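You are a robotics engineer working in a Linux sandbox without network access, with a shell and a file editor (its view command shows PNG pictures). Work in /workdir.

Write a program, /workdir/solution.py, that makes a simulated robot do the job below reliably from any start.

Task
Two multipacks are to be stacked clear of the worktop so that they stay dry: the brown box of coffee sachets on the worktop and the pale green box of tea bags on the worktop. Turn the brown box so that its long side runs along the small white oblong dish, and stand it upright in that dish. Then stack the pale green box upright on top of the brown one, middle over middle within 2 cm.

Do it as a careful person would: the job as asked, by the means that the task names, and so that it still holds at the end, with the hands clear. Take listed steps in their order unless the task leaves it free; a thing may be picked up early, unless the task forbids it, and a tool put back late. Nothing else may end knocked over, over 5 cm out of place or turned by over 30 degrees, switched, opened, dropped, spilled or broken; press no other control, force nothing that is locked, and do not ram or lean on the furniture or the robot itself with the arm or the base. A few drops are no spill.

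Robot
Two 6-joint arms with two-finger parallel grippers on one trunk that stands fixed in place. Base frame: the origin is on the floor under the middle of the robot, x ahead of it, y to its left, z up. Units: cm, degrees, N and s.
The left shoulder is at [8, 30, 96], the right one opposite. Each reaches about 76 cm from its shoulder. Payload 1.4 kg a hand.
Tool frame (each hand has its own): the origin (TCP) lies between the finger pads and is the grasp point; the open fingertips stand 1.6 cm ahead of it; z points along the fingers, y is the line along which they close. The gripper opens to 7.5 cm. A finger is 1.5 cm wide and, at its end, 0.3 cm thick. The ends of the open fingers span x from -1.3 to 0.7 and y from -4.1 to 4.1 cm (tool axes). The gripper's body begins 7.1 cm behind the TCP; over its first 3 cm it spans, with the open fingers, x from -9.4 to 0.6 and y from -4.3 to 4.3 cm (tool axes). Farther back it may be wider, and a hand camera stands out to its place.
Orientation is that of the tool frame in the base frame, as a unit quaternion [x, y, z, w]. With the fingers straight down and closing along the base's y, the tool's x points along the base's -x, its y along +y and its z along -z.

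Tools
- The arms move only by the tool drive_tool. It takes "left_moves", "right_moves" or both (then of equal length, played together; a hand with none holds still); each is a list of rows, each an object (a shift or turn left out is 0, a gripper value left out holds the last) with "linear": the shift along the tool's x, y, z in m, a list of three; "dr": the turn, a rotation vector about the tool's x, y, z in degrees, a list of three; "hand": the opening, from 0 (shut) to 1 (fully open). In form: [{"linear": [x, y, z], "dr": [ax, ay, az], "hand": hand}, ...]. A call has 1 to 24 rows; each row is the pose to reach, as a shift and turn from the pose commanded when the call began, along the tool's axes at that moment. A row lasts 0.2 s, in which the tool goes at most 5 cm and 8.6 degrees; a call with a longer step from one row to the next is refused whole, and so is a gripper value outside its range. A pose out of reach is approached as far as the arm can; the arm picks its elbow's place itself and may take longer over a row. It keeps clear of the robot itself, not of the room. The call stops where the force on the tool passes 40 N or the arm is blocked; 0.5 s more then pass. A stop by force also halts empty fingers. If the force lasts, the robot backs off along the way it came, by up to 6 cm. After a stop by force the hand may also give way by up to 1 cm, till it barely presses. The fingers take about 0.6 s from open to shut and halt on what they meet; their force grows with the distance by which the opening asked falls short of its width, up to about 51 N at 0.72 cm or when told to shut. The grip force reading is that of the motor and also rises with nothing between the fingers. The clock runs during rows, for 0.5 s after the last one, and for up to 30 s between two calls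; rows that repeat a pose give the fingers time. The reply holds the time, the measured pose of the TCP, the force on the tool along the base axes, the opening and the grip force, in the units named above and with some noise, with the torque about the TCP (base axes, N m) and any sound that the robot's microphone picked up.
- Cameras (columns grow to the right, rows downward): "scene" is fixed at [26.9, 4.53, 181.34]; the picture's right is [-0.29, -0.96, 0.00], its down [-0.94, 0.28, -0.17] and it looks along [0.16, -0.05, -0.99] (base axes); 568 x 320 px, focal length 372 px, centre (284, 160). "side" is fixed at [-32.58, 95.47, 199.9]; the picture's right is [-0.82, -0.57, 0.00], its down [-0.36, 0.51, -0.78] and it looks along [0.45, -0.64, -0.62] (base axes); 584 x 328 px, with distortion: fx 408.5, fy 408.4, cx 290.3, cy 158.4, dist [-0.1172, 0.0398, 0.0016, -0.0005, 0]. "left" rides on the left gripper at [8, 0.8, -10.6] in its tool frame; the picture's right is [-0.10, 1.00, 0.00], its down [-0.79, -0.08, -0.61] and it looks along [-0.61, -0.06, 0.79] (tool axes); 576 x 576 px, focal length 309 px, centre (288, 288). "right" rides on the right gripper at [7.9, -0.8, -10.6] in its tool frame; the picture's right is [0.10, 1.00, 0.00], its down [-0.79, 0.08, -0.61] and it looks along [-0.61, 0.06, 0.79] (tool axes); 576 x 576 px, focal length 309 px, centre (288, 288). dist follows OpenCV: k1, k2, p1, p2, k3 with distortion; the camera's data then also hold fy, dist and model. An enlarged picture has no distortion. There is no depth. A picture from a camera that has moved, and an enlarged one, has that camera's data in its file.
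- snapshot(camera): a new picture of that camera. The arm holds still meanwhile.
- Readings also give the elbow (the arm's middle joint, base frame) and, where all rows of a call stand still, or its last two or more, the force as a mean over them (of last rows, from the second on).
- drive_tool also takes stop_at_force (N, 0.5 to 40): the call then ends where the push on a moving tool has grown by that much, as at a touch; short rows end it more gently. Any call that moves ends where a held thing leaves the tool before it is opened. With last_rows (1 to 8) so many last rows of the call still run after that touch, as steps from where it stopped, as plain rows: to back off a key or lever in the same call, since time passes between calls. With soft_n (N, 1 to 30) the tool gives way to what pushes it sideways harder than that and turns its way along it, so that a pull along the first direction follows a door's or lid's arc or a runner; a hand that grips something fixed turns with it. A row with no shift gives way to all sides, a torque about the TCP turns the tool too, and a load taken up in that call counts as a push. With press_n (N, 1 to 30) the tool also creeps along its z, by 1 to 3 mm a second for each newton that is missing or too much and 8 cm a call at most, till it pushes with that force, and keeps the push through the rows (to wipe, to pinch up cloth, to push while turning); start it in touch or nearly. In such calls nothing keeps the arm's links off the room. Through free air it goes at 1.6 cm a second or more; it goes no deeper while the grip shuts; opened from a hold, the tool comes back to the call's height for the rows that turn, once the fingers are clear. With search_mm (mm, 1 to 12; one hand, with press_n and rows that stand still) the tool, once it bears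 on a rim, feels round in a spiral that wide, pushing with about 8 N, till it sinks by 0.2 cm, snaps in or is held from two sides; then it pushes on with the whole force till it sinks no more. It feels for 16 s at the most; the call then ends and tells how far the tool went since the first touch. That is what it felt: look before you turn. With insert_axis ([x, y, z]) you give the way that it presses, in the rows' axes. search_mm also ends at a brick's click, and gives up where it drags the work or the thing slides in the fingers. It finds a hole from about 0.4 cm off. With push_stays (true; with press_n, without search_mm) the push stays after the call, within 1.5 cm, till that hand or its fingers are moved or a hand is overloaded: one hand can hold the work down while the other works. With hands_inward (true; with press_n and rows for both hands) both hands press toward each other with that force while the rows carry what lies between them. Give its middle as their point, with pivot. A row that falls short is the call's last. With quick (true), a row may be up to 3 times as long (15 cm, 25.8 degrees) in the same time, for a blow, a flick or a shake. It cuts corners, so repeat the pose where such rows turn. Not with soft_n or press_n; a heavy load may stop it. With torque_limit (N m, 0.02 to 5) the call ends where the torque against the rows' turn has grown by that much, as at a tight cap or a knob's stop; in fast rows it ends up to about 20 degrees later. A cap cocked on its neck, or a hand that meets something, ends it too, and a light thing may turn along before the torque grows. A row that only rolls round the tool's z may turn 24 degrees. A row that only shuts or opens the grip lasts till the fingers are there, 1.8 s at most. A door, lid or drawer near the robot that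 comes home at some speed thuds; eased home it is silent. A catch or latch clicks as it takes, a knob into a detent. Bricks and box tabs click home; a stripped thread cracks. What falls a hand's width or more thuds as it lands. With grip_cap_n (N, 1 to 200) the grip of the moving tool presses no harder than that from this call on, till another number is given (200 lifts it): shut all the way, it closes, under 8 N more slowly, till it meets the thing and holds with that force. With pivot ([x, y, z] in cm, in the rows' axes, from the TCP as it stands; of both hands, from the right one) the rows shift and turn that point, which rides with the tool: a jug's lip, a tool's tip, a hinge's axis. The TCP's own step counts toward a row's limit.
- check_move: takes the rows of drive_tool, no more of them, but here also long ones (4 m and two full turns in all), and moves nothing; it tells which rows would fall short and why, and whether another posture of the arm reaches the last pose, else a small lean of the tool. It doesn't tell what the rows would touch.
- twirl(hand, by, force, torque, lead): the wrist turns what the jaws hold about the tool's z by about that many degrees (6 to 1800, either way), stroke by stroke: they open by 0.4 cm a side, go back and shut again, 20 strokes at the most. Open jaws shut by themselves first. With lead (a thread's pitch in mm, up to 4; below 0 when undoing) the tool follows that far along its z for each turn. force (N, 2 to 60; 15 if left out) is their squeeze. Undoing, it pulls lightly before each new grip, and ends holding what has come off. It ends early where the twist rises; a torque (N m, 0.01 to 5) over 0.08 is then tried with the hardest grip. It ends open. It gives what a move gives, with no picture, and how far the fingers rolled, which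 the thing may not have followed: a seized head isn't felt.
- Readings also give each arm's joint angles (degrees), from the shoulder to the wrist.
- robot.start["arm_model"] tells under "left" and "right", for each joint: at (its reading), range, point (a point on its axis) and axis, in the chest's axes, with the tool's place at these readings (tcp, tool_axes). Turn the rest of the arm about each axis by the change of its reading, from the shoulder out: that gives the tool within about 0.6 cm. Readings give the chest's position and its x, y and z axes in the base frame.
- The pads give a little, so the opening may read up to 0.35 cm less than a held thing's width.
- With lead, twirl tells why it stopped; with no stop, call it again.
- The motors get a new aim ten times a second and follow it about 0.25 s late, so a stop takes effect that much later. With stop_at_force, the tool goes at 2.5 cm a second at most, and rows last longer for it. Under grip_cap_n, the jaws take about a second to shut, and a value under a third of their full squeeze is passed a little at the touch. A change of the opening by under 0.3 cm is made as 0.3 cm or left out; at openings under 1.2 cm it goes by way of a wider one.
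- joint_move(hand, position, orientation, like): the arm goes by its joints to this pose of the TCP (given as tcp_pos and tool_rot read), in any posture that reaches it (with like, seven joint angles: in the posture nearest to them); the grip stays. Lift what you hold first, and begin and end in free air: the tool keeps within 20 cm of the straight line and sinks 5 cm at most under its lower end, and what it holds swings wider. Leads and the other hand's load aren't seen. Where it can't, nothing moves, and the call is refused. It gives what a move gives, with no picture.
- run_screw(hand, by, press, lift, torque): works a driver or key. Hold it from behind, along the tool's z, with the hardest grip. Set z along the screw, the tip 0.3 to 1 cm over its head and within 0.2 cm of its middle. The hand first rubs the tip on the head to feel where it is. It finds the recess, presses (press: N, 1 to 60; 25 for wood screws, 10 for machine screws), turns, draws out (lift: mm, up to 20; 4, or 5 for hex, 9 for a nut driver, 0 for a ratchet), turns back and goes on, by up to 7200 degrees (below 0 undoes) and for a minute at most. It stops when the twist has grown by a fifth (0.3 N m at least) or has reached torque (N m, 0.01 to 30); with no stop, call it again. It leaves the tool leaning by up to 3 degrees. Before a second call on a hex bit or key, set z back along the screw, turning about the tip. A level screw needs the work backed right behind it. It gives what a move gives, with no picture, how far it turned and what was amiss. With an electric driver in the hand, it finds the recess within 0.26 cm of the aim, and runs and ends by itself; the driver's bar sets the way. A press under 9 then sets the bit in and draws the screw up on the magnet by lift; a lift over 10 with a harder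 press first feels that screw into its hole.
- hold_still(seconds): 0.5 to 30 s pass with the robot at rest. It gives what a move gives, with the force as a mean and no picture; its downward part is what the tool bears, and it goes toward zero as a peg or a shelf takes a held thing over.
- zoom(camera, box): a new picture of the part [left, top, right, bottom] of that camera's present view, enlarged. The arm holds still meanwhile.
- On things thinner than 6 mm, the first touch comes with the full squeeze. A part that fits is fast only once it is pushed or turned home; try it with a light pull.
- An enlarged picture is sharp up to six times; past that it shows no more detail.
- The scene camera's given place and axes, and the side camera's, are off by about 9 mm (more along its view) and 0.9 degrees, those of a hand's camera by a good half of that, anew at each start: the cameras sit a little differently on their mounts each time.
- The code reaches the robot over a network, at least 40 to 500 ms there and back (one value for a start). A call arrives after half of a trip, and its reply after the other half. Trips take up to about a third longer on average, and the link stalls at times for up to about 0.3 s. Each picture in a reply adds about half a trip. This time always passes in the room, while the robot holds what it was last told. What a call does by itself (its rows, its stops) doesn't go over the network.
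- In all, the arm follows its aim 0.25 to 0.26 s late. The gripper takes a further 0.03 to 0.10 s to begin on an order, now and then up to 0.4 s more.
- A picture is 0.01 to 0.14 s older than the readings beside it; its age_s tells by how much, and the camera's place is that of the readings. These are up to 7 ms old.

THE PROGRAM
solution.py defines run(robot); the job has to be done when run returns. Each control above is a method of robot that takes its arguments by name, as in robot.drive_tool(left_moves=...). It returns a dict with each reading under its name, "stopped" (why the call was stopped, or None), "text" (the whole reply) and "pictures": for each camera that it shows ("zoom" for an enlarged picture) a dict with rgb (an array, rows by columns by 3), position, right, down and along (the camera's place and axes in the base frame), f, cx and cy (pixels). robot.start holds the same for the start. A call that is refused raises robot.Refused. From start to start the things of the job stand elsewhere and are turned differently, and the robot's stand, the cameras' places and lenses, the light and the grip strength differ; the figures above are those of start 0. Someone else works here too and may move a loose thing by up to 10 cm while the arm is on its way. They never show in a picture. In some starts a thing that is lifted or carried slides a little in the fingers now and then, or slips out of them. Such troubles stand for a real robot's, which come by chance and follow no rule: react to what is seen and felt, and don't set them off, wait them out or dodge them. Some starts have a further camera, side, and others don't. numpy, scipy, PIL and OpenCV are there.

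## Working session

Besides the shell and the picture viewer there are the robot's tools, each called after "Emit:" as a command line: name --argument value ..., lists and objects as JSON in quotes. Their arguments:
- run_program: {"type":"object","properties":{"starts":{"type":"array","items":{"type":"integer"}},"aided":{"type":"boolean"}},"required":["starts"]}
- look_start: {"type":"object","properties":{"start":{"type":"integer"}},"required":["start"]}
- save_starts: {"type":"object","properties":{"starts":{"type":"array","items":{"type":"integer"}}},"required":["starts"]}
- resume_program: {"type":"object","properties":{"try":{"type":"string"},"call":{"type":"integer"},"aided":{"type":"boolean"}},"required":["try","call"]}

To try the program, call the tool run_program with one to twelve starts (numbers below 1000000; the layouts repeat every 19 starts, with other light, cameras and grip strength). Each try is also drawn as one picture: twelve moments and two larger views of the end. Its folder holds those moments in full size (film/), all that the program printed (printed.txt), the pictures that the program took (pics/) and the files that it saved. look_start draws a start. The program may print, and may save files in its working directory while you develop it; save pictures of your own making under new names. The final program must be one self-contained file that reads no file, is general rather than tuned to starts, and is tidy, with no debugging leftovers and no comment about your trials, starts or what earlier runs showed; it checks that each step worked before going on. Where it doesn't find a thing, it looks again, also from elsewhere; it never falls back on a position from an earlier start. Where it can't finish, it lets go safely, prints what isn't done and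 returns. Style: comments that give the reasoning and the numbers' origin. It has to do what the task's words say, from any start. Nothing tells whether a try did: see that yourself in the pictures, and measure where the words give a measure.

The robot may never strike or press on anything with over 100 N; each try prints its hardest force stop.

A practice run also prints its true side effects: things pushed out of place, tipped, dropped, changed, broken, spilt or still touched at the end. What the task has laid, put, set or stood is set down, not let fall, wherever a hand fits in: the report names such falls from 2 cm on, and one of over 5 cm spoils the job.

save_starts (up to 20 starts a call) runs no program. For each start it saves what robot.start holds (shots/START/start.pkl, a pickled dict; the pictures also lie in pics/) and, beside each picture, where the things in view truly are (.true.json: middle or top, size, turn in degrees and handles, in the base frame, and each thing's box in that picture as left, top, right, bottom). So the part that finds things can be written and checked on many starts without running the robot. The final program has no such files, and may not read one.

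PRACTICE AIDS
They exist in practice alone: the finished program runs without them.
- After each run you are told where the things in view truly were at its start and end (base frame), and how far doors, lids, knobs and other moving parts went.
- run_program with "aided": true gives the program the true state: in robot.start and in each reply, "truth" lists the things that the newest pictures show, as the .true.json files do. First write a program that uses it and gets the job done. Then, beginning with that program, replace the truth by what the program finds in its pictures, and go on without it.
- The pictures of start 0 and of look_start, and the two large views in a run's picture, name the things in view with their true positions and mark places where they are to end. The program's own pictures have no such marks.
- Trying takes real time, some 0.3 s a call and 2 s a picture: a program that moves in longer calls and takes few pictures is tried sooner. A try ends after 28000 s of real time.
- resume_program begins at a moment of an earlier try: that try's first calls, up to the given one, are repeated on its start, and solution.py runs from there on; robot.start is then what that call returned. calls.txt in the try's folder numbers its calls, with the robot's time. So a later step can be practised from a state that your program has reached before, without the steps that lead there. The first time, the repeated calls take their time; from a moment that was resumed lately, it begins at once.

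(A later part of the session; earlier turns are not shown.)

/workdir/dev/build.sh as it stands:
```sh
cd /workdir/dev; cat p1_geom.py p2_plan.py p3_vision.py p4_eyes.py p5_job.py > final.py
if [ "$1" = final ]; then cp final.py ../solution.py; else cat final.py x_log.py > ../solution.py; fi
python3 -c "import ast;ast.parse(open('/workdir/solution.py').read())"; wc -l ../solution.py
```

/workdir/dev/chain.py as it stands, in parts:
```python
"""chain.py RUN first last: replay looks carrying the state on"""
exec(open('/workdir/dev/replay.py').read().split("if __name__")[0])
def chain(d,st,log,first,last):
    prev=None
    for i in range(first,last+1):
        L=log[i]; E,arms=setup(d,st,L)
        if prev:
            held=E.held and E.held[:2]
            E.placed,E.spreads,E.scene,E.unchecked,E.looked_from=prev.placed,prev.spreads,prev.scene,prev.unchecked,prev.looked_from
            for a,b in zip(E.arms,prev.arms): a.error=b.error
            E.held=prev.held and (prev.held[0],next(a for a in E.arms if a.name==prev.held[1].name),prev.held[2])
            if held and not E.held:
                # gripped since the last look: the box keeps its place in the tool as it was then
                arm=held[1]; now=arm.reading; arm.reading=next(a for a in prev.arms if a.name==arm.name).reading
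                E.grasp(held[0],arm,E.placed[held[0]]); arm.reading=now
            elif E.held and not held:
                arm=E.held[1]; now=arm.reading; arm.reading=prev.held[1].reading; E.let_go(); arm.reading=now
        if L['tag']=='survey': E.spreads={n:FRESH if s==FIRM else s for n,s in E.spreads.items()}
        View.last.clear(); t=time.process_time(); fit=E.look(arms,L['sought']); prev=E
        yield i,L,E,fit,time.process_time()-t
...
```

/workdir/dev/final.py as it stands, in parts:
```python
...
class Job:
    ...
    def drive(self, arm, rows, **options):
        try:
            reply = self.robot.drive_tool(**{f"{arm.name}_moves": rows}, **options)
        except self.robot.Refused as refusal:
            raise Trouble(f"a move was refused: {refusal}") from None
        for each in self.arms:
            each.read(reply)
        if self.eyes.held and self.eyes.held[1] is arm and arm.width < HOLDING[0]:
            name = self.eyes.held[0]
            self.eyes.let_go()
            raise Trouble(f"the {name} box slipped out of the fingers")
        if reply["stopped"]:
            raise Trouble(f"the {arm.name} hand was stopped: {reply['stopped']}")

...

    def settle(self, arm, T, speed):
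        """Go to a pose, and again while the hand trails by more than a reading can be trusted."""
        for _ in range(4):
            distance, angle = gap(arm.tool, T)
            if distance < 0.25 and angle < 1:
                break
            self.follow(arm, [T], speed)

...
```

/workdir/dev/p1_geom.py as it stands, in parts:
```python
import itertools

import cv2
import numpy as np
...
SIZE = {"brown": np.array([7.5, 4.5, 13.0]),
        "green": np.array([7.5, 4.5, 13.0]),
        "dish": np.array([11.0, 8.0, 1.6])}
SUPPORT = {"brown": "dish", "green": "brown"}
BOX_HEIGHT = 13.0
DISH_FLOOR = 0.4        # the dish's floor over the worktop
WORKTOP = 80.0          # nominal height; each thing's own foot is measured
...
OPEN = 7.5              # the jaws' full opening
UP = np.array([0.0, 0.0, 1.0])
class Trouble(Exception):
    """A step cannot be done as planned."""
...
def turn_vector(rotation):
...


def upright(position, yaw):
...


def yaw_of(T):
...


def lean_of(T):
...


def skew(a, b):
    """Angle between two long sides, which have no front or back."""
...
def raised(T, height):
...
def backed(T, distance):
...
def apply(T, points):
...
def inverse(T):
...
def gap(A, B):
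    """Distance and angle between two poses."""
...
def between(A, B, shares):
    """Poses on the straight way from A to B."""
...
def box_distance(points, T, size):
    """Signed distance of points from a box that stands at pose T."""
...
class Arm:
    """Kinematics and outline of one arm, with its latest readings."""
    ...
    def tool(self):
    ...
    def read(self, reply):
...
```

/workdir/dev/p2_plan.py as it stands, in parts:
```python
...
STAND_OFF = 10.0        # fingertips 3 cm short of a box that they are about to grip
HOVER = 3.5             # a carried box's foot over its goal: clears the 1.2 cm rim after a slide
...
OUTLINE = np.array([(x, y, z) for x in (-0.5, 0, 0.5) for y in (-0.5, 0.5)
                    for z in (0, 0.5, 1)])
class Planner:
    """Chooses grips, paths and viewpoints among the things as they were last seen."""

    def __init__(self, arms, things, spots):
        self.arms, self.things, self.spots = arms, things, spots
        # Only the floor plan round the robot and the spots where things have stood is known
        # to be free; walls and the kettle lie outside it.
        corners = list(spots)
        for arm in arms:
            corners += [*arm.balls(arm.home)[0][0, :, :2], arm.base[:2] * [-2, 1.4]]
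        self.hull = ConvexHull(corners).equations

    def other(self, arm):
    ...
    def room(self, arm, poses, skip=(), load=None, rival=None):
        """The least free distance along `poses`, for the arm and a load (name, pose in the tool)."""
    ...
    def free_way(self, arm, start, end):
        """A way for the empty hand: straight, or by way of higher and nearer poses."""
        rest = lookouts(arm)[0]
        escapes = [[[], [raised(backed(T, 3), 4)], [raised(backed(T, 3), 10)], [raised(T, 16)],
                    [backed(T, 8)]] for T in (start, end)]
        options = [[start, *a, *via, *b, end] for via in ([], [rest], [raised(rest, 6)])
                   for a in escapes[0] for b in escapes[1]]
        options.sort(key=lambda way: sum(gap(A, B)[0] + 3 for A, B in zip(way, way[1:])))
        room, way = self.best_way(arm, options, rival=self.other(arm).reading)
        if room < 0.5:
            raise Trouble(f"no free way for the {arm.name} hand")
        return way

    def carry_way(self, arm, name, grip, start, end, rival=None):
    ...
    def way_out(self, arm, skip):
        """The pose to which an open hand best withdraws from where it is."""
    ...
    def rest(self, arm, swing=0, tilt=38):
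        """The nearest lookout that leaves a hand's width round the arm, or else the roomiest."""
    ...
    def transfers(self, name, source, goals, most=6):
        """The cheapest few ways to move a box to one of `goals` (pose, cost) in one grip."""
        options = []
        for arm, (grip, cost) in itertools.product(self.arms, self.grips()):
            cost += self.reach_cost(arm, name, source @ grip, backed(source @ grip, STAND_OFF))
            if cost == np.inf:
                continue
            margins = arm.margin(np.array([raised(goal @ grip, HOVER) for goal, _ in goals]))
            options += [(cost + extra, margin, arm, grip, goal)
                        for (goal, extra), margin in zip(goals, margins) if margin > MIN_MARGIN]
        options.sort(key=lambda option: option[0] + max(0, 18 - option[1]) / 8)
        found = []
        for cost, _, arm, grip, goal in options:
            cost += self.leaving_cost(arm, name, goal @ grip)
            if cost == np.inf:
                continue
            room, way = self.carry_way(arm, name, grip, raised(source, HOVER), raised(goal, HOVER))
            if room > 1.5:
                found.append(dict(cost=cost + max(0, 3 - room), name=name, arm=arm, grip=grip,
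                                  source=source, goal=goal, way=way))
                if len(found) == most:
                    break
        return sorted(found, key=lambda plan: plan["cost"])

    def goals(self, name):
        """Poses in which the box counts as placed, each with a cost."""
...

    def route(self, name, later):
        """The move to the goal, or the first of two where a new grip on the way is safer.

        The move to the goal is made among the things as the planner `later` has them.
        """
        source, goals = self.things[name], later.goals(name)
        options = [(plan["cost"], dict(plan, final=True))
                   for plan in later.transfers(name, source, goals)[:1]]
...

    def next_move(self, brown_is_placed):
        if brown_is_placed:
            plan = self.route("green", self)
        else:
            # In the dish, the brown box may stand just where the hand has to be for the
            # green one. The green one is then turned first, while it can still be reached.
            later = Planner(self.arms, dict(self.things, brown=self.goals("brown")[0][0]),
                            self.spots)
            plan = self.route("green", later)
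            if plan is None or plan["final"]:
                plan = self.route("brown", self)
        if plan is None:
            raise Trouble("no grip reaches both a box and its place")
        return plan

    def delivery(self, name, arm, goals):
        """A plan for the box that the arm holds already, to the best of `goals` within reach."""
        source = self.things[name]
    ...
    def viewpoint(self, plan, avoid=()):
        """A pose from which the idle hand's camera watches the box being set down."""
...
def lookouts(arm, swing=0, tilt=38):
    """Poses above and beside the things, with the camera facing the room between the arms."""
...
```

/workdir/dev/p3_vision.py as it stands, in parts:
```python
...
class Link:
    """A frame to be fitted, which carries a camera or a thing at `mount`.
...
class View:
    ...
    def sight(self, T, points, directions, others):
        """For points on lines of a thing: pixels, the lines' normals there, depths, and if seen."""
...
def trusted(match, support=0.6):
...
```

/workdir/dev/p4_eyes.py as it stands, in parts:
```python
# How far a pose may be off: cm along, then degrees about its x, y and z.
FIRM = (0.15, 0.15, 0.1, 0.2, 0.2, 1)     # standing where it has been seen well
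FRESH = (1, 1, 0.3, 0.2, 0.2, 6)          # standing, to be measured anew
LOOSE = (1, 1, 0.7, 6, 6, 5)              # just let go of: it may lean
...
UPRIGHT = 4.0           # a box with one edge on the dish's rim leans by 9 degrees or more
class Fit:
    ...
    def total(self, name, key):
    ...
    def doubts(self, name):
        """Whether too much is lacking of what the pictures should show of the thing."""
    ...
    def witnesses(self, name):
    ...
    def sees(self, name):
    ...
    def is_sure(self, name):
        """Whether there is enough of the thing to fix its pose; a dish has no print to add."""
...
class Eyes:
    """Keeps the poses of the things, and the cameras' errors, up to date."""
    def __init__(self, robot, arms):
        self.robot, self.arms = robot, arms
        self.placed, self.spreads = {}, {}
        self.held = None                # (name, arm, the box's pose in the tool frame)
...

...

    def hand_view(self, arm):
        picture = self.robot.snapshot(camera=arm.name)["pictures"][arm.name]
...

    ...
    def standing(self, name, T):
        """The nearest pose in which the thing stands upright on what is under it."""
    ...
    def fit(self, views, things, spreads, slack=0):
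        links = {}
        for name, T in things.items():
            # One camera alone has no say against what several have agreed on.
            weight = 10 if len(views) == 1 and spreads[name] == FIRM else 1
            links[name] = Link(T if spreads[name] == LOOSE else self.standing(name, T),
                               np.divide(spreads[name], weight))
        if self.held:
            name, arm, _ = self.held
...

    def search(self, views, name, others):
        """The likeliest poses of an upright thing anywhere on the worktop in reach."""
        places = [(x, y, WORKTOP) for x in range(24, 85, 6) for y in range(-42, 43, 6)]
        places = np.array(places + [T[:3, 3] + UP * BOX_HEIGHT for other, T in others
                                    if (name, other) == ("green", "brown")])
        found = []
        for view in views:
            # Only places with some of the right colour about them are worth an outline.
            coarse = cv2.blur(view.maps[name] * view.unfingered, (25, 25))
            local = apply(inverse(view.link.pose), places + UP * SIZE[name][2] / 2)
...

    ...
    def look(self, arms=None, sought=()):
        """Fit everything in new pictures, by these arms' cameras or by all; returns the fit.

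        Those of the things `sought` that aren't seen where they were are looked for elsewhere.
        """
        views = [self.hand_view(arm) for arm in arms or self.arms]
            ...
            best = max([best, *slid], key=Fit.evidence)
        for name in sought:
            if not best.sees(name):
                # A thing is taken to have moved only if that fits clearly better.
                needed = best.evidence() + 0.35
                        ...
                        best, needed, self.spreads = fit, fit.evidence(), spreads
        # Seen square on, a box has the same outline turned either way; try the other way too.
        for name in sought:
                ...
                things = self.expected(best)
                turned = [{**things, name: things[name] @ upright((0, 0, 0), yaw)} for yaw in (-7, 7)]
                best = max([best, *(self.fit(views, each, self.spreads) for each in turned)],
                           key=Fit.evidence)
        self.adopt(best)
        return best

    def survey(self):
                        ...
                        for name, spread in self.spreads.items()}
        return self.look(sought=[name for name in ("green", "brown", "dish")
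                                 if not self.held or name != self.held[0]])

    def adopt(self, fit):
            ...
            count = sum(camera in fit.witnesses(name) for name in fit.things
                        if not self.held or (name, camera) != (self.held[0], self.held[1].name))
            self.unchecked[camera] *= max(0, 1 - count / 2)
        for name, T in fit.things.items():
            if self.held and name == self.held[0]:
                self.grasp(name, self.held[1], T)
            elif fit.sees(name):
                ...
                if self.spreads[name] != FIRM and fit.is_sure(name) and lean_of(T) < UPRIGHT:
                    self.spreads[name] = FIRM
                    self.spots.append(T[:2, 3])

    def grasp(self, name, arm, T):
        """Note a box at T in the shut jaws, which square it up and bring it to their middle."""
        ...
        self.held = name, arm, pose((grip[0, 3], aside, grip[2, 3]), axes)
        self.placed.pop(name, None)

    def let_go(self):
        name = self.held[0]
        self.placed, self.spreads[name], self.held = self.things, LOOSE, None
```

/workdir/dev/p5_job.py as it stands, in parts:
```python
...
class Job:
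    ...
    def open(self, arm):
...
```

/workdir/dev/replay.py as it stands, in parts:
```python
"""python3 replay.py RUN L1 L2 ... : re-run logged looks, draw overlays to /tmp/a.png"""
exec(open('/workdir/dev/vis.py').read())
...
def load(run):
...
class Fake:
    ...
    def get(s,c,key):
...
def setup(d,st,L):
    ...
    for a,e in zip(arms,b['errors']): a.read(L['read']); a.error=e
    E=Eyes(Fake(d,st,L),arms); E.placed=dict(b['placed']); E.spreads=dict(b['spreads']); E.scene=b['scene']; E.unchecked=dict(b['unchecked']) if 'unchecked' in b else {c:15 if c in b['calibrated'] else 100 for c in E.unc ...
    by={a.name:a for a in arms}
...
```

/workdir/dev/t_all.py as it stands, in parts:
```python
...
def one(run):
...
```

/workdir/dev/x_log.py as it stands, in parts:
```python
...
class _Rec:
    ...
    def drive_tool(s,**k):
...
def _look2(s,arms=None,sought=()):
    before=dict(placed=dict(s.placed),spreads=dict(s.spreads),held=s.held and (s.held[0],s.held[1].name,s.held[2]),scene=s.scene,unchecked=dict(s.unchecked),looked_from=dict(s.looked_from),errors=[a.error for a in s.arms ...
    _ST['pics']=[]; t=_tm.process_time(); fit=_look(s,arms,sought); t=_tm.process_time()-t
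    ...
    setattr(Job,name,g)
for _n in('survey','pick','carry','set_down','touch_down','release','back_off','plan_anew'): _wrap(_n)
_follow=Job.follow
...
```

View /tmp/a.png

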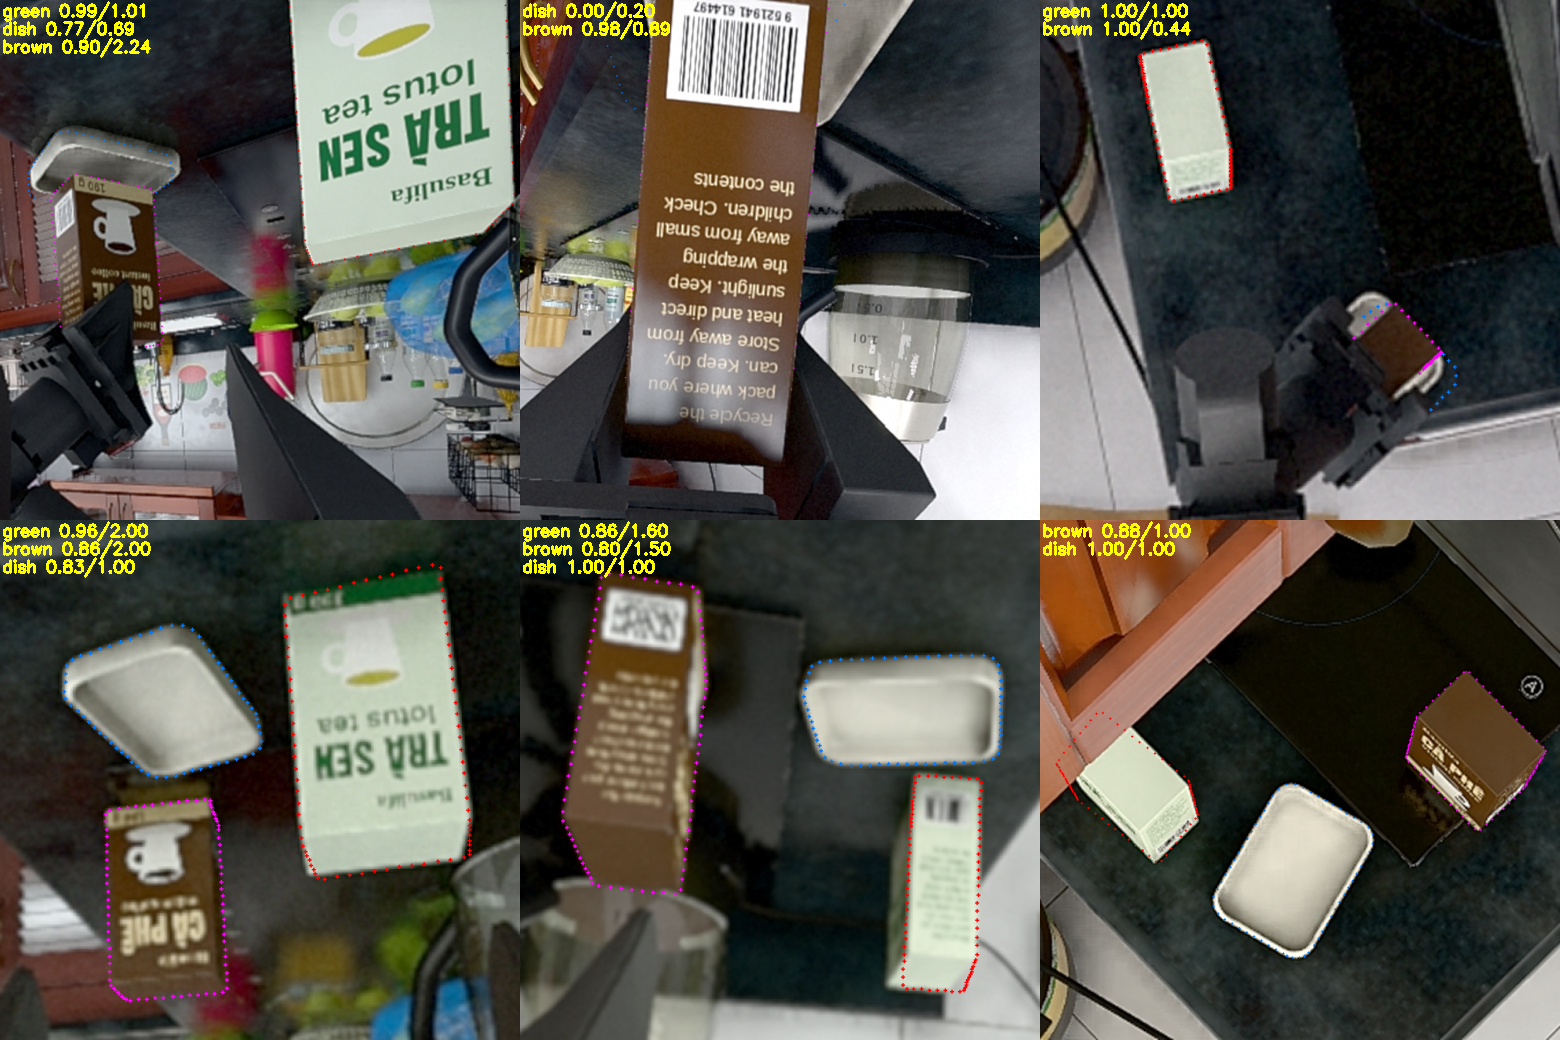

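```bash
cd /workdir/dev; python3 - <<'EOF'
s=open('p4_eyes.py').read()
s=s.replace('''        links = {}
        for name, T in things.items():
            # One camera alone has no say against what several have agreed on.
            weight = 10 if len(views) == 1 and spreads[name] == FIRM else 1
            links[name] = Link(T if spreads[name] == LOOSE else self.standing(name, T),
                               np.divide(spreads[name], weight))
''','''        # Each fit starts from a thing's surveyed pose, so that small errors don't add up.
        things = {name: self.anchors[name] if spreads[name] == FIRM else T
                  for name, T in things.items()}
        links = {name: Link(T if spreads[name] == LOOSE else self.standing(name, T), spreads[name])
                 for name, T in things.items()}
''')
s=s.replace("self.placed, self.spreads = {}, {}","self.placed, self.spreads, self.anchors = {}, {}, {}")
s=s.replace('''                    self.spreads[name] = FIRM
''','''                    self.spreads[name], self.anchors[name] = FIRM, T
''')
s=s.replace('''        self.placed.pop(name, None)
''','''        self.placed.pop(name, None)
        self.spreads[name] = LOOSE
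''')
s=s.replace('''        name = self.held[0]
        self.placed, self.spreads[name], self.held = self.things, LOOSE, None''','''        self.placed, self.held = self.things, None''')
s=s.replace("FIRM = (0.15, 0.15, 0.1, 0.2, 0.2, 1) ","FIRM = (0.2, 0.2, 0.1, 0.2, 0.2, 1.5) ")
open('p4_eyes.py','w').write(s)
s=open('replay.py').read()
s=s.replace("E.scene=b['scene'];","E.scene=b['scene']; E.anchors=dict(b.get('anchors',b['placed']));")
open('replay.py','w').write(s)
s=open('chain.py').read()
s=s.replace("            for a,b in zip(E.arms,prev.arms)","            E.anchors=prev.anchors\n            for a,b in zip(E.arms,prev.arms)")
open('chain.py','w').write(s)
s=open('x_log.py').read()
s=s.replace("unchecked=dict(s.unchecked)","anchors=dict(s.anchors),unchecked=dict(s.unchecked)")
open('x_log.py','w').write(s)
EOF
N=40 OMP_NUM_THREADS=1 python3 t_all.py '00[67]*'; cp p4_eyes.py /tmp/p4.keep; sed -i 's/for yaw in (-7, 7)\]/for yaw in ()]/' p4_eyes.py;  N=0 OMP_NUM_THREADS=1 python3 t_all.py '00[67]*'; cp /tmp/p4.keep p4_eyes.py
```

```text
492 time [ 0.22  0.93  9.16 12.6 ]
rel [0.28 0.46 0.77 1.16] yaw [0.93 2.23 4.43 8.66] chi [0.7  1.62 2.8  3.66] scene [0.41 1.07 2.3  2.95]
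brown support [0.68 0.77 0.81 0.86 0.93]
green support [0.69 0.81 0.85 0.92 0.97]
dish support [0.6  0.69 0.75 0.84 0.95]
15 bad
007:1 11 touch b:ls2.1  g:lrs4.5 d:l?1.0  b[-0.1 -0.1  0. ] 2 d[-0.2 -0.3 -0. ] -0 g[-0.1 -0.   0. ] 1 chi 0.8
007:11 2 pick b:r1.2   g:r2.1   d:?0.0   g[0.6 0.3 0.3] 0 b[0.6 0.3 0. ] -1 d[ 0.7  0.3 -0. ] -1 chi 0.6
007:2 37 pick b:l1.0   g:l1.2   d:?0.2   d[0.3 0.9 0. ] 0 g[0.4 1.  0. ] -0 b[0.5 1.1 0.1] 0 chi 0.4
007:2 38 pick b:l0.9   g:l1.2   d:?0.1   d[0.3 0.9 0. ] 0 g[ 0.4  1.  -0. ] -0 b[0.4 1.1 0.1] 0 chi 0.5
007:3 12 set_d b:lr2.9  g:ls2.0  d:l?0.5  g[ 0.7 -0.3  0. ] 0 d[ 0.4 -0.4  0. ] -1 b[ 0.6 -0.6 -0.3] -1 L1/2 chi 1.1
007:3 13 set_d b:lr2.9  g:ls2.0  d:l?0.5  g[ 0.7 -0.2  0. ] 0 d[ 0.4 -0.4  0. ] -1 b[ 0.7 -0.6 -0.3] -1 chi 0.4
007:5 13 pick b:lr2.5  g:r1.7   d:lr1.3  b[ 0.2 -0.5 -0.1] 1 d[-0.  -0.3 -0. ] 1 g[0.  0.1 0.1] -4 chi 2.0
007:5 25 pick b:lr3.6  g:?0.5   d:r0.8   d[-0.1  0.1  0. ] 0 g[-0.3  0.   0. ] 1 b[-0.1  0.  -0. ] 0 chi 1.6
007:5 32 carry b:lr2.2  g:?0.1   d:r0.6   d[-0.1  0.1 -0. ] 0 g[-0.3  0.1  0.1] 1 b[-0.   0.2 -0.2] 1 L3/1 chi 1.9
007:6 2 pick b:r1.2   g:r2.0   d:r0.2   g[-0.3  0.5  0.1] 0 b[-0.   0.3 -0. ] -6 d[-0.2  0.6  0. ] -0 chi 0.9
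007:7 31 pick b:?0.1   g:r1.3   d:0.0    d[ 0.2 -0.1  0. ] 0 g[0.3 0.2 0.1] -3 b[ 0.2 -0.   0.1] 1 chi 1.7
007:7 32 pick b:?0.1   g:r1.1   d:0.0    d[ 0.2 -0.1  0. ] 0 g[0.2 0.2 0.1] 0 b[ 0.2 -0.   0.1] 1 chi 0.5
007:7 51 pick b:r0.3   g:r1.2   d:0.0    d[ 0.2 -0.2  0.1] 1 g[0.4 0.1 0. ] -4 b[ 0.1 -0.2  0. ] 1 chi 2.4
007:8 19 pick b:r1.3   g:r1.8   d:r0.4   b[ 0.4 -0.8 -0.1] -6 d[ 0.3 -0.3  0. ] -0 g[0.4 0.  0. ] 3 chi 1.1
007:8 21 pick b:r1.1   g:r1.3   d:0.2    b[ 0.2 -0.6 -0.1] -1 d[ 0.5 -0.4 -0. ] -0 g[ 0.5 -0.3  0. ] 4 chi 1.2
492 time [ 0.22  0.32  7.99 10.86]
rel [0.28 0.46 0.75 1.17] yaw [0.94 2.22 4.99 8.54] chi [0.71 1.68 2.81 3.72] scene [0.43 1.07 2.32 2.91]
brown support [0.68 0.77 0.81 0.86 0.93]
green support [0.68 0.81 0.85 0.92 0.97]
dish support [0.58 0.68 0.75 0.84 0.95]
16 bad
```

```bash
cd /workdir/dev; python3 - <<'EOF'
s=open('p4_eyes.py').read()
a=s.index("        # Seen square on, a box"); b=s.index("        self.adopt(best)")
s=s[:a]+s[b:]
a=s.index("    def search(self"); b=s.index("        found = []\n        for view in views:")
s=s[:a]+'''    def search(self, views, name, others):
        """The likeliest poses of an upright thing on the worktop, or of the upper box in place."""
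        places = [(x, y, WORKTOP) for x in range(24, 85, 6) for y in range(-42, 43, 6)]
        places = np.array(places + [T[:3, 3] + UP * BOX_HEIGHT for other, T in others
                                    if (name, other) == ("green", "brown")])
        if self.spreads.get(name) == FIRM:
            # It may have been moved by 10 cm; the grid adds half a mesh.
            places = places[np.linalg.norm(places[:, :2] - self.placed[name][:2, 3], axis=1) < 15]
'''+s[b:]
s=s.replace('''        Those of the things `sought` that aren't seen where they were are looked for elsewhere.
''','''        Things that should show and don't are looked for elsewhere, and so are those of
        the things `sought` that are merely out of sight.
''')
s=s.replace('''        for name in sought:
            if not best.sees(name):
''','''        for name in ("green", "brown", "dish"):
            missed = best.doubts(name) and best.total(name, "shown") > 0.8
            if not self.holds(name) and (missed or name in sought and not best.sees(name)):
''')
s=s.replace('''        return self.look(sought=[name for name in ("green", "brown", "dish")
                                 if not self.held or name != self.held[0]])''','''        return self.look(sought=SIZE)''')
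s=s.replace('''    def hand_view(self, arm):''','''    def holds(self, name):
        return self.held is not None and self.held[0] == name

    def hand_view(self, arm):''')
s=s.replace('''            if self.held and name == self.held[0]:
                self.grasp''','''            if self.holds(name):
                self.grasp''')
s=s.replace('''                        if not self.held or (name, camera) != (self.held[0], self.held[1].name))''','''                        if not (self.holds(name) and camera == self.held[1].name))''')
s=s.replace("self.spots.append(T[:2, 3])","self.spots.append(T[:3, 3])")
open('p4_eyes.py','w').write(s)

s=open('p2_plan.py').read()
s=s.replace('''    def __init__(self, arms, things, spots):
        self.arms, self.things, self.spots = arms, things, spots
''','''    def __init__(self, arms, things, spots, failed):
        self.arms, self.things, self.spots, self.failed = arms, things, spots, failed
''')
s=s.replace("corners = list(spots)","corners = [spot[:2] for spot in spots]")
s=s.replace('''            if cost == np.inf:
                continue
            margins =''','''            if cost == np.inf:
                continue
            cost += 2 * sum(who is arm and np.dot(gap(T, source @ grip), (1, 0.25)) < 4
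                            for who, T in self.failed)
            margins =''')
s=s.replace('''                            self.spots)
''','''                            self.spots, self.failed)
''')
s=s.replace('''    def route(self, name, later):''','''    def stands(self, name):
        """Poses on spots of the worktop where things have stood and that are free now."""
        spots = []
        for spot in reversed(self.spots):
            taken = [T[:3, 3] for other, T in self.things.items() if other != name]
            if (spot[2] < WORKTOP + 1 and all(np.linalg.norm(spot - p) > 10.5 for p in taken)
                    and all(np.linalg.norm(spot - p) > 2 for p in spots)):
                spots.append(spot)
        box = self.things[name]
        return [(upright(spot, yaw_of(box) + yaw),
                 abs(yaw) / 60 + np.linalg.norm(spot - box[:3, 3]) / 10)
                for spot in spots for yaw in range(-90, 91, 15)]

    def route(self, name, later):''')
a=s.index("    def next_move("); b=s.index("        if plan is None:\n            raise Trouble(\"no grip")
s=s[:a]+'''    def next_move(self, brown_is_placed):
        green = self.things["green"]
        if brown_is_placed:
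            plan = self.route("green", self)
        elif green[2, 3] > WORKTOP + BOX_HEIGHT / 2:
            # The lower box has to be set right, so the upper one comes off first.
            plans = self.transfers("green", green, self.stands("green"))
            plan = dict(plans[0], final=False) if plans else None
        else:
            # In the dish, the brown box may stand just where the hand has to be for the
            # green one. The green one is then turned first, while it can still be reached.
            later = Planner(self.arms, dict(self.things, brown=self.goals("brown")[0][0]),
                            self.spots, self.failed)
            plan = self.route("green", later)
            if plan is None or plan["final"]:
                plan = self.route("brown", self)
'''+s[b:]
open('p2_plan.py','w').write(s)
EOF
cat > p5_job.py <<'EOF'


# ---------------------------------------------------------------- the job

GRIP_FORCE = 30         # N: some ten times what the 190 g box needs, and it leaves no dent
HOLDING = (3.9, 5.0)    # openings that mean the 4.5 cm box is between the pads
MOVES = 14              # the job takes two to four; the rest is for starting over
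STEPS = dict(brown="the brown box is not seen standing along the dish",
             green="the green box is not seen standing on the brown one")


class Job:
    def __init__(self, robot):
        self.robot = robot
        self.arms = [Arm(name, robot.start) for name in ("left", "right")]
        self.eyes = Eyes(robot, self.arms)
        self.failed = []                # grips (arm, tool pose) that came to nothing
        self.setbacks = 0               # troubles since the held box was picked up

    @property
    def planner(self):
        return Planner(self.arms, self.eyes.things, self.eyes.spots, self.failed)

    # ------------------------------------------------------------ moving

    def drive(self, arm, rows, **options):
        try:
            reply = self.robot.drive_tool(**{f"{arm.name}_moves": rows}, **options)
        except self.robot.Refused as refusal:
            raise Trouble(f"a move was refused: {refusal}") from None
        for each in self.arms:
            each.read(reply)
        if self.eyes.held and self.eyes.held[1] is arm and arm.width < HOLDING[0]:
            name = self.eyes.held[0]
            self.eyes.let_go()
            raise Trouble(f"the {name} box slipped out of the fingers")
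        if reply["stopped"]:
            raise Trouble(f"the {arm.name} hand was stopped: {reply['stopped']}")

    def follow(self, arm, way, speed):
        """Take the tool along `way` at `speed` cm/s, easing in and out of each leg.

        The rows are reckoned from where the hand is, not from where it was sent, so each
        move also makes up for what the soft joints left undone.
        """
        way, poses = [arm.tool, *way], []
        for A, B in zip(way, way[1:]):
            distance, angle = gap(A, B)
            # A row lasts 0.2 s and may turn 8.6 degrees; eased, the longest is 1.57 times the mean.
            count = int(1.57 * max(distance / (0.2 * speed), angle / 8)) + 1
            poses += list(between(A, B, (1 - np.cos(np.pi * np.arange(1, count + 1) / count)) / 2))
        poses = [arm.reading, *(T @ inverse(arm.error) for T in poses)]
        for first in range(0, len(poses) - 1, 24):
            steps = [inverse(poses[first]) @ T for T in poses[first + 1:first + 25]]
            self.drive(arm, [dict(linear=list(T[:3, 3] / 100), dr=list(turn_vector(T[:3, :3])))
                             for T in steps])

    def settle(self, arm, T, speed):
        """Go to a pose, and again while the hand trails by more than a reading can be trusted."""
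        for _ in range(4):
            distance, angle = gap(arm.tool, T)
            if distance < 0.25 and angle < 1:
                break
            self.follow(arm, [T], speed)

    def travel(self, arm, T):
        """Take an empty hand to a pose; returns whether there was a free way."""
        distance, angle = gap(arm.tool, T)
        if distance < 1.5 and angle < 5:
            return True
        way = self.planner.free_way(arm, arm.tool, T)
        if way:
            self.follow(arm, way[1:], 15)
        return bool(way)

    def open(self, arm):
        self.drive(arm, [dict(hand=1)] * 4)

    def retire(self, swing=0, tilt=38):
        """Bring the empty hands to their lookouts, the one nearer the things first."""
        arms = [arm for arm in self.arms if not self.eyes.held or arm is not self.eyes.held[1]]
        arms.sort(key=lambda arm: self.planner.room(arm, arm.tool[None]))
        for arm in arms * 2:        # one may have had to wait for the other
            self.travel(arm, self.planner.rest(arm, swing, tilt))

    # ------------------------------------------------------------ looking

    def survey(self):
        """Find all three things, from the lookouts and, if need be, with the cameras swung."""
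        for swing, tilt in ((0, 38), (0, 52), (-25, 38), (25, 38), (0, 22)):
            self.retire(swing, tilt)
            fit = self.eyes.survey()
            unsure = [name for name in SIZE if not fit.is_sure(name) and not self.eyes.holds(name)]
            if not unsure:
                return
        raise Trouble("not found standing: " + ", ".join(unsure))

    def is_placed(self, name):
        """Whether the box stands where the task wants it, with a margin for the cameras' errors."""
        things = self.eyes.things
        if len(things) < len(SIZE) or self.eyes.holds(name) or lean_of(things[name]) > UPRIGHT:
            return False
        box, under = things[name], things[SUPPORT[name]]
        x, y, z = (inverse(under) @ box)[:3, 3]
        if name == "green":
            return np.hypot(x, y) < 1.3 and abs(z - BOX_HEIGHT) < 1
        # The dish's floor leaves 1.45 cm all round the box. Once the green box is off the
        # worktop, a little more turn is let pass rather than undoing the stack.
        allowed = 11 if things["green"][2, 3] > WORKTOP + 2 else 7
        return (max(abs(x), abs(y)) < 1.8 and abs(z - DISH_FLOOR) < 1
                and abs(skew(yaw_of(box), yaw_of(under))) < allowed)

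    def watch(self, plan, arms=None, sought=()):
        """Look, and give the plan up if something that it counts on has been moved."""
        fit = self.eyes.look(arms, sought)
        for name, T in self.eyes.placed.items():
            was = plan["things"][name]
            if gap(T, was)[0] > 2 or abs(skew(yaw_of(T), yaw_of(was))) > 12:
                raise Trouble(f"{TITLE[name]} has been moved")
        return fit

    def check(self, plan, arms=None):
        """Look at the held box and at its place; returns the goal as that now lies."""
        name = plan["name"]
        under = [SUPPORT[name]] if plan["final"] and not arms else []
        fit = self.watch(plan, arms, under)
        for each in (name, *under):
            if not fit.witnesses(each):
                raise Trouble(f"{TITLE[each]} is not seen")
        if not plan["final"]:
            return plan["goal"]
        return min((T for T, _ in self.planner.goals(name)), key=lambda T: gap(T, plan["goal"])[1])

    # ------------------------------------------------------------ handling a box

    def close_in(self, plan):
        """Bring the open jaws round the box in short steps, looking after each."""
        name, arm = plan["name"], plan["arm"]
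        if not self.travel(arm, backed(plan["source"] @ plan["grip"], STAND_OFF)):
            raise Trouble(f"there is no free way to {TITLE[name]}")
        distance = STAND_OFF
        for _ in range(10):
            fit = self.watch(plan, self.arms if distance == STAND_OFF else [arm], [name])
            if arm.name not in fit.witnesses(name):
                raise Trouble(f"{TITLE[name]} is not seen")
            # The open jaws leave 1.5 cm a side; the hand goes on only while well within that.
            target = self.eyes.things[name] @ plan["grip"]
            miss = inverse(backed(target, distance)) @ arm.tool
            if abs(miss[1, 3]) < 0.5 and np.all(np.less(gap(miss, np.eye(4)), (1, 4))):
                if distance == 0:
                    return
                distance -= STAND_OFF / 4
            self.settle(arm, backed(target, distance), 8)
        raise Trouble(f"the hand does not line up with {TITLE[name]}")

    def pick(self, plan):
        name, arm = plan["name"], plan["arm"]
        self.failed.append((arm, plan["source"] @ plan["grip"]))
        self.close_in(plan)
        self.drive(arm, [dict(hand=0)] * 5, grip_cap_n=GRIP_FORCE)
        if not HOLDING[0] < arm.width < HOLDING[1]:
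            raise Trouble(f"the jaws shut to {arm.width} cm on {TITLE[name]}")
        self.failed.pop()
        self.setbacks = 0
        self.eyes.grasp(name, arm, self.eyes.things[name])
        # The arm sags by some 2.5 cm as it takes the weight, so the lift is made up in steps.
        start = arm.tool
        for height in (1.2, 1.5, HOVER, HOVER):
            self.follow(arm, [raised(start, height)], 6)

    def tool_for(self, box):
        """The tool pose that brings the held box to this pose, as it now sits in the fingers."""
        return box @ inverse(self.eyes.held[2])

    def hold_is_poor(self):
        """Whether the box has slid so far that the pads' middle is about to leave it."""
        x, _, z = inverse(self.eyes.held[2])[:3, 3]
        return min(SIZE["brown"][0] / 2 - abs(x), BOX_HEIGHT - z) < 0.8

    def carry(self, plan):
        """Follow the way in short legs, looking before each for a slide in the fingers."""
        arm, way = plan["arm"], plan["way"]
        for A, B in zip(way, way[1:]):
            distance, angle = gap(A, B)
            count = int(np.ceil(max(distance / 6, angle / 25) - 0.2))
            for box in between(A, B, np.arange(1, count + 1) / count) if count else ():
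                self.check(plan, self.arms)
                here = self.eyes.things[plan["name"]]
                if (plan["final"] and self.hold_is_poor()
                        and gap(here, plan["source"])[0] < gap(here, plan["goal"])[0]):
                    raise Trouble(f"{TITLE[plan['name']]} has slid in the fingers")
                self.settle(arm, self.tool_for(box), 8, slack=2)

    def set_down(self, plan):
        """Bring the box over its goal by eye, then halfway down, then lower it till it stands."""
        name, arm, height = plan["name"], plan["arm"], HOVER
        for _ in range(10):
            goal = self.check(plan)
            box = self.eyes.things[name]
            aside = np.linalg.norm((box - goal)[:2, 3])
            if aside < (0.7 if height == HOVER else 0.4) and gap(box, goal)[1] < 4:
                if height < HOVER and self.touch_down(plan, goal):
                    return
                height = HOVER / 2      # still clears the dish's rim
            self.settle(arm, self.tool_for(raised(goal, height)), 5)
        raise Trouble(f"{TITLE[name]} does not come to stand on its place")

    def sink(self, arm, target):
        """Lower the tool to `target` or a little past it; returns whether it came to rest on the way.

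        The force reading is too rough for 2 N, but the soft arm just stops on contact. Friction
        can hold it for a step or two as well, so three still steps are waited for.
        """
        still = 0
        while still < 3 and arm.tool[2, 3] > target[2, 3] - 1.2:
            level = arm.tool[2, 3]
            self.follow(arm, [raised(target, level - 0.4 - target[2, 3])], 4)
            still = still + 1 if level - arm.tool[2, 3] < 0.1 else 0
        return still == 3

    def touch_down(self, plan, goal):
        """Lower the box; returns whether it is then felt and seen to stand on the goal."""
        rests = self.sink(plan["arm"], self.tool_for(goal))
        goal = self.check(plan)
        box = self.eyes.things[plan["name"]]
        foot = apply(box, OUTLINE * SIZE[plan["name"]])[:, 2].min()
        return (rests and foot < goal[2, 3] + 0.7 and lean_of(box) < 8
                and np.linalg.norm((box - goal)[:2, 3]) < 0.9)

    def release(self, arm):
        name = self.eyes.held[0]
        self.eyes.let_go()
        self.open(arm)
        self.follow(arm, [self.planner.way_out(arm, [name])], 6)
        self.eyes.look()

    # ------------------------------------------------------------ the whole

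    def plan_delivery(self):
        """A plan for the box in hand: to its place, or else to a free spot for a new grip."""
        name, arm, _ = self.eyes.held
        planner = self.planner
        if (self.setbacks < 3 and not self.hold_is_poor()
                and (name == "brown" or self.is_placed("brown"))):
            plan = planner.delivery(name, arm, planner.goals(name))
            if plan:
                return dict(plan, final=True)
        plan = planner.delivery(name, arm, planner.stands(name))
        if not plan:
            raise Trouble(f"there is no place within reach for {TITLE[name]}")
        return dict(plan, final=False)

    def move_box(self, plan):
        plan = dict(plan, things=self.eyes.things)
        arm = plan["arm"]
        self.travel(self.planner.other(arm), self.planner.viewpoint(plan))
        if not self.eyes.held:
            self.pick(plan)
        self.carry(plan)
        self.set_down(plan)
        self.release(arm)

    def back_off(self):
        """After trouble, lift a held box clear of what is under it, and free the other hands."""
        for arm in self.arms:
            if self.eyes.held and arm is self.eyes.held[1]:
                self.follow(arm, [raised(arm.tool, 2)], 6)
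                continue
            if arm.width < OPEN - 0.3:
                self.open(arm)
            if self.planner.room(arm, arm.tool[None]) < 2:
                self.follow(arm, [self.planner.way_out(arm, [])], 6)

    def work(self):
        """Look, move a box, and again, until the stack is seen to stand; returns whether it does."""
        for arm in self.arms:
            self.follow(arm, [raised(arm.tool, 12), lookouts(arm)[0]], 15)
        for _ in range(MOVES):
            try:
                self.survey()
                if self.is_placed("brown") and self.is_placed("green"):
                    return True
                self.move_box(self.plan_delivery() if self.eyes.held
                              else self.planner.next_move(self.is_placed("brown")))
            except Trouble as trouble:
                print(f"Starting over: {trouble}.")
                self.setbacks += 1
                with suppress(Trouble):
                    self.back_off()
        return False

    def give_up(self):
        """Set a held box down, by feel if it can't be done by eye, and take the hands away."""
        if self.eyes.held:
            name, arm, _ = self.eyes.held
            plan = self.planner.delivery(name, arm, self.planner.stands(name))
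            with suppress(Trouble):
                if plan:
                    self.follow(arm, [self.tool_for(box) for box in plan["way"]], 6)
                box = self.eyes.things[name]
                self.sink(arm, self.tool_for(upright([*box[:2, 3], WORKTOP], yaw_of(box))))
        with suppress(Trouble):
            if self.eyes.held:
                self.release(self.eyes.held[1])
            self.retire()
        with suppress(Trouble):
            self.survey()


def run(robot):
    job = Job(robot)
    with suppress(Trouble):
        if job.work():
            print("Done: the brown box stands along the dish and the green box on top of it.")
            return
    job.give_up()
    undone = [text for name, text in STEPS.items() if not job.is_placed(name)]
    print(f"Not done: {'; '.join(undone)}." if undone else "Done.")
EOF
python3 - <<'EOF'
s=open('/workdir/dev/p5_job.py').read()
s=s.replace('''    def settle(self, arm, T, speed):
        """Go to a pose, and again while the hand trails by more than a reading can be trusted."""
        for _ in range(4):
            distance, angle = gap(arm.tool, T)
            if distance < 0.25 and angle < 1:
''','''    def settle(self, arm, T, speed, slack=0.25):
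        """Go to a pose, and again while the hand trails by over `slack` cm or 4 degrees per cm."""
        for _ in range(4):
            distance, angle = gap(arm.tool, T)
            if distance < slack and angle < 4 * slack:
''').replace("8, slack=2)","8, slack=0.7)")
s=s.replace('raise Trouble(f"the {name} box slipped out of the fingers")','raise Trouble(f"{TITLE[name]} has slipped out of the fingers")')
s=s.replace('''raise Trouble("not found standing: " + ", ".join(unsure))''','''raise Trouble("not found standing: " + ", ".join(map(TITLE.get, unsure)))''')
open('/workdir/dev/p5_job.py','w').write(s)
s=open('/workdir/dev/p1_geom.py').read()
s=s.replace("import itertools\n","import itertools\nfrom contextlib import suppress\n")
s=s.replace('''SUPPORT = {''','''TITLE = {"brown": "the brown box", "green": "the green box", "dish": "the dish"}
SUPPORT = {''')
open('/workdir/dev/p1_geom.py','w').write(s)
s=open('/workdir/dev/p2_plan.py').read()
s=s.replace('''        """A way for the empty hand: straight, or by way of higher and nearer poses."""''','''        """A way for the empty hand, straight or by higher and nearer poses; None if blocked."""''')
s=s.replace('''        if room < 0.5:
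            raise Trouble(f"no free way for the {arm.name} hand")
        return way
''','''        # A hand that starts close to something may still leave, if it gets no closer.
        tight = self.room(arm, start[None], rival=self.other(arm).reading) - 0.3
        return way if room > min(0.5, tight) else None
''')
open('/workdir/dev/p2_plan.py','w').write(s)
s=open('/workdir/dev/x_log.py').read()
s=s.replace("'back_off','plan_anew')","'back_off','give_up')")
open('/workdir/dev/x_log.py','w').write(s)
EOF
sh build.sh; N=10 OMP_NUM_THREADS=1 python3 t_all.py '00[67]*'; cat t_plan.py; ls ../shots/0 ../shots/0/pics
```

```text
1548 ../solution.py
492 time [ 0.21  0.32  8.27 10.35]
rel [0.28 0.46 0.75 1.17] yaw [0.94 2.22 4.99 8.54] chi [0.71 1.68 2.81 3.72] scene [0.43 1.07 2.32 2.91]
brown support [0.68 0.77 0.81 0.86 0.93]
green support [0.68 0.81 0.85 0.92 0.97]
dish support [0.58 0.68 0.75 0.84 0.95]
16 bad
007:11 2 pick b:r1.2   g:r2.1   d:?0.0   g[0.6 0.3 0.3] 0 b[0.6 0.3 0. ] -1 d[ 0.7  0.3 -0. ] -1 chi 0.6
007:2 37 pick b:l1.0   g:l1.2   d:?0.2   d[0.5 0.9 0. ] 0 g[0.6 0.9 0. ] -0 b[0.6 1.  0.1] 0 chi 0.4
007:2 38 pick b:l0.9   g:l1.2   d:?0.1   d[0.5 0.9 0. ] 0 g[ 0.6  0.9 -0. ] -0 b[0.6 1.  0.1] 0 chi 0.5
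007:3 1 pick b:lr3.2  g:lr3.3  d:l?0.8  g[ 0.7 -0.1  0.2] -0 b[ 0.7 -0.3  0. ] -2 d[ 0.7 -0.   0.2] 0 chi 2.6
007:3 12 set_d b:lr2.9  g:ls2.0  d:l?0.5  g[0.9 0.  0.1] 0 d[ 0.7 -0.1  0. ] -1 b[ 0.9 -0.3 -0.3] -1 L0/2 chi 1.2
007:3 13 set_d b:lr2.9  g:ls2.0  d:l?0.5  g[0.9 0.1 0.1] 0 d[ 0.7 -0.1  0. ] -1 b[ 1.  -0.3 -0.3] -1 chi 0.3
007:4 6 surve b:lrs3.7 g:lr3.3  d:lrs2.8 g[ 0.3 -0.4  0. ] 6 b[ 0.5 -0.4 -0. ] -0 d[ 0.5 -0.5  0.1] 0 chi 1.8
007:5 13 pick b:lr2.5  g:r1.7   d:lr1.3  b[ 0.2 -0.5 -0.1] 1 d[-0.  -0.3 -0. ] 1 g[0.1 0.1 0.1] -4 chi 2.1
007:5 25 pick b:lr3.6  g:?0.5   d:r0.8   d[-0.   0.1  0. ] 0 g[-0.2 -0.1  0. ] 1 b[-0. -0. -0.] 0 chi 1.5
007:5 32 carry b:lr2.2  g:?0.1   d:r0.6   d[-0.1 -0.  -0. ] 0 g[-0.2 -0.   0.1] 1 b[ 0.1  0.1 -0.2] 1 L3/1 chi 1.9
import pickle,sys,time
for f in('p1_geom','p2_plan'): exec(open(f'/workdir/dev/{f}.py').read())
from kin import things as truth
def ht(T): return np.round([np.degrees(np.arctan2(T[1,2],T[0,2])),np.degrees(np.arccos(-T[2,2]))])
for s in range(19):
    st=pickle.load(open(f'/workdir/shots/{s}/start.pkl','rb')); th=truth(s)
    W={k:upright(th[n]['centre'][:2]+[th[n]['foot_top_z'][0]],th[n]['yaw']) for k,n in(('brown','instant coffee box'),('green','lotus tea box'),('dish','soap dish'))}
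    arms=[Arm(n,st) for n in('left','right')]; P=Planner(arms,W,[T[:2,3] for T in W.values()])
    for a in arms: P.free_way(a,a.reading,lookout(a)); a.reading=lookout(a)
    placed=False
    for k in range(6):
            t=time.time()
            try: p=P.next_move(placed)
            except Trouble as e: print(s,e); break
            t1=time.time(); v=P.viewpoint(p); t2=time.time(); name=p['name']
            a=p['arm']; o=P.other(a)
            w1=P.free_way(o,o.reading,v); o.reading=v
            w2=P.free_way(a,a.reading,backed(p['source']@p['grip'],STAND_OFF))
            print(s,name,a.name,'F' if p['final'] else 'turn','cost %.1f'%p['cost'],p['grip'][[0,2],3].round(1),ht(p['source']@p['grip']),'->',ht(p['goal']@p['grip'])[0],'skew',round(skew(yaw_of(p['goal']),yaw_of(W['dish']))),'m %.0f %.0f'%tuple(a.margin(np.array([p['source']@p['grip'],p['goal']@p['grip']]))),'view',v[:3,3].round(),ht(v),'%.1f'%(t2-t))
            W[name]=p['goal']; a.reading=backed(p['goal']@p['grip'],STAND_OFF)
            P.free_way(a,a.reading,lookout(a)); a.reading=lookout(a);P.free_way(o,o.reading,lookout(o));o.reading=lookout(o)
            if p['final']:
                if placed: break
                placed=True
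../shots/0:
pics
start.pkl

../shots/0/pics:
000_left.json
000_left.png
000_left.true.json
000_right.json
000_right.png
000_right.true.json
000_scene.json
000_scene.png
000_scene.true.json
000_side.json
000_side.png
000_side.true.json
```

```bash
cd /workdir/dev; cat > t_plan.py <<'EOF'
import pickle,sys,time
for f in('p1_geom','p2_plan'): exec(open(f'/workdir/dev/{f}.py').read())
from kin import things as truth
def ht(T): return np.round([np.degrees(np.arctan2(T[1,2],T[0,2])),np.degrees(np.arccos(-T[2,2]))])
def trial(seed):
    rng=np.random.default_rng(seed); s=seed%38
    st=pickle.load(open(f'/workdir/shots/{s}/start.pkl','rb')); th=truth(s)
    W={k:upright(th[n]['centre'][:2]+[th[n]['foot_top_z'][0]],th[n]['yaw']) for k,n in(('brown','instant coffee box'),('green','lotus tea box'),('dish','soap dish'))}
    spots=[T[:3,3] for T in W.values()]
    k=rng.choice(list(W))
    while True:
        a=rng.uniform(0,2*np.pi); r=rng.uniform(4,10); T=upright(W[k][:3,3]+[r*np.cos(a),r*np.sin(a),0],yaw_of(W[k])+rng.uniform(-25,25))
        if all(box_distance(apply(T,OUTLINE*SIZE[k]),U,SIZE[m]).min()>1 and gap(T,U)[0]>8 for m,U in W.items() if m!=k): break
    W[k]=T; spots.append(T[:3,3]); info='%d %s '%(seed,k)+' '.join('%s%s%.0f'%(m[0],U[:2,3].round(),yaw_of(U)) for m,U in W.items())
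    arms=[Arm(n,st) for n in('left','right')]; P=Planner(arms,W,spots,[])
    for a in arms: a.reading=P.rest(a)
    placed=False
    for n in range(7):
        try: p=P.next_move(placed)
        except Trouble as e: return 'FAIL plan placed=%s n=%d '%(placed,n)+info
        v=P.viewpoint(p); a=p['arm']; o=P.other(a)
        if P.free_way(o,o.reading,v): o.reading=v
        else: return 'FAIL view '+info
        if not P.free_way(a,a.reading,backed(p['source']@p['grip'],STAND_OFF)): return 'FAIL way %s '%p['name']+info
        W[p['name']]=p['goal']; a.reading=p['goal']@p['grip']; a.reading=P.way_out(a,[p['name']])
        for b in(a,o,a):
            if P.free_way(b,b.reading,P.rest(b)): b.reading=P.rest(b)
        if any(gap(b.reading,P.rest(b))[0]>1 for b in arms): return 'FAIL rest '+info
        if p['final']:
            if placed: return 'ok %d'%(n+1)
            placed=True
    return 'FAIL loop '+info
if __name__=='__main__':
    for seed in (range(int(sys.argv[1]),int(sys.argv[2])) if len(sys.argv)==3 else map(int,sys.argv[2:])): print(trial(seed),flush=True)
EOF
(OMP_NUM_THREADS=1 nohup python3 t_plan.py 0 300 > /tmp/plan1.txt 2>&1 &) ; sleep 45; cat /tmp/plan1.txt
```

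```text
ok 3
ok 2
ok 3
ok 3
ok 4
ok 4
ok 2
ok 2
FAIL plan placed=False n=1 8 dish b[ 63. -17.]-135 g[54.  5.]-135 d[56. -9.]-87
ok 3
ok 2
ok 2
ok 3
ok 4
ok 3
ok 3
ok 2
ok 3
ok 3
ok 2
ok 2
ok 3
ok 3
```

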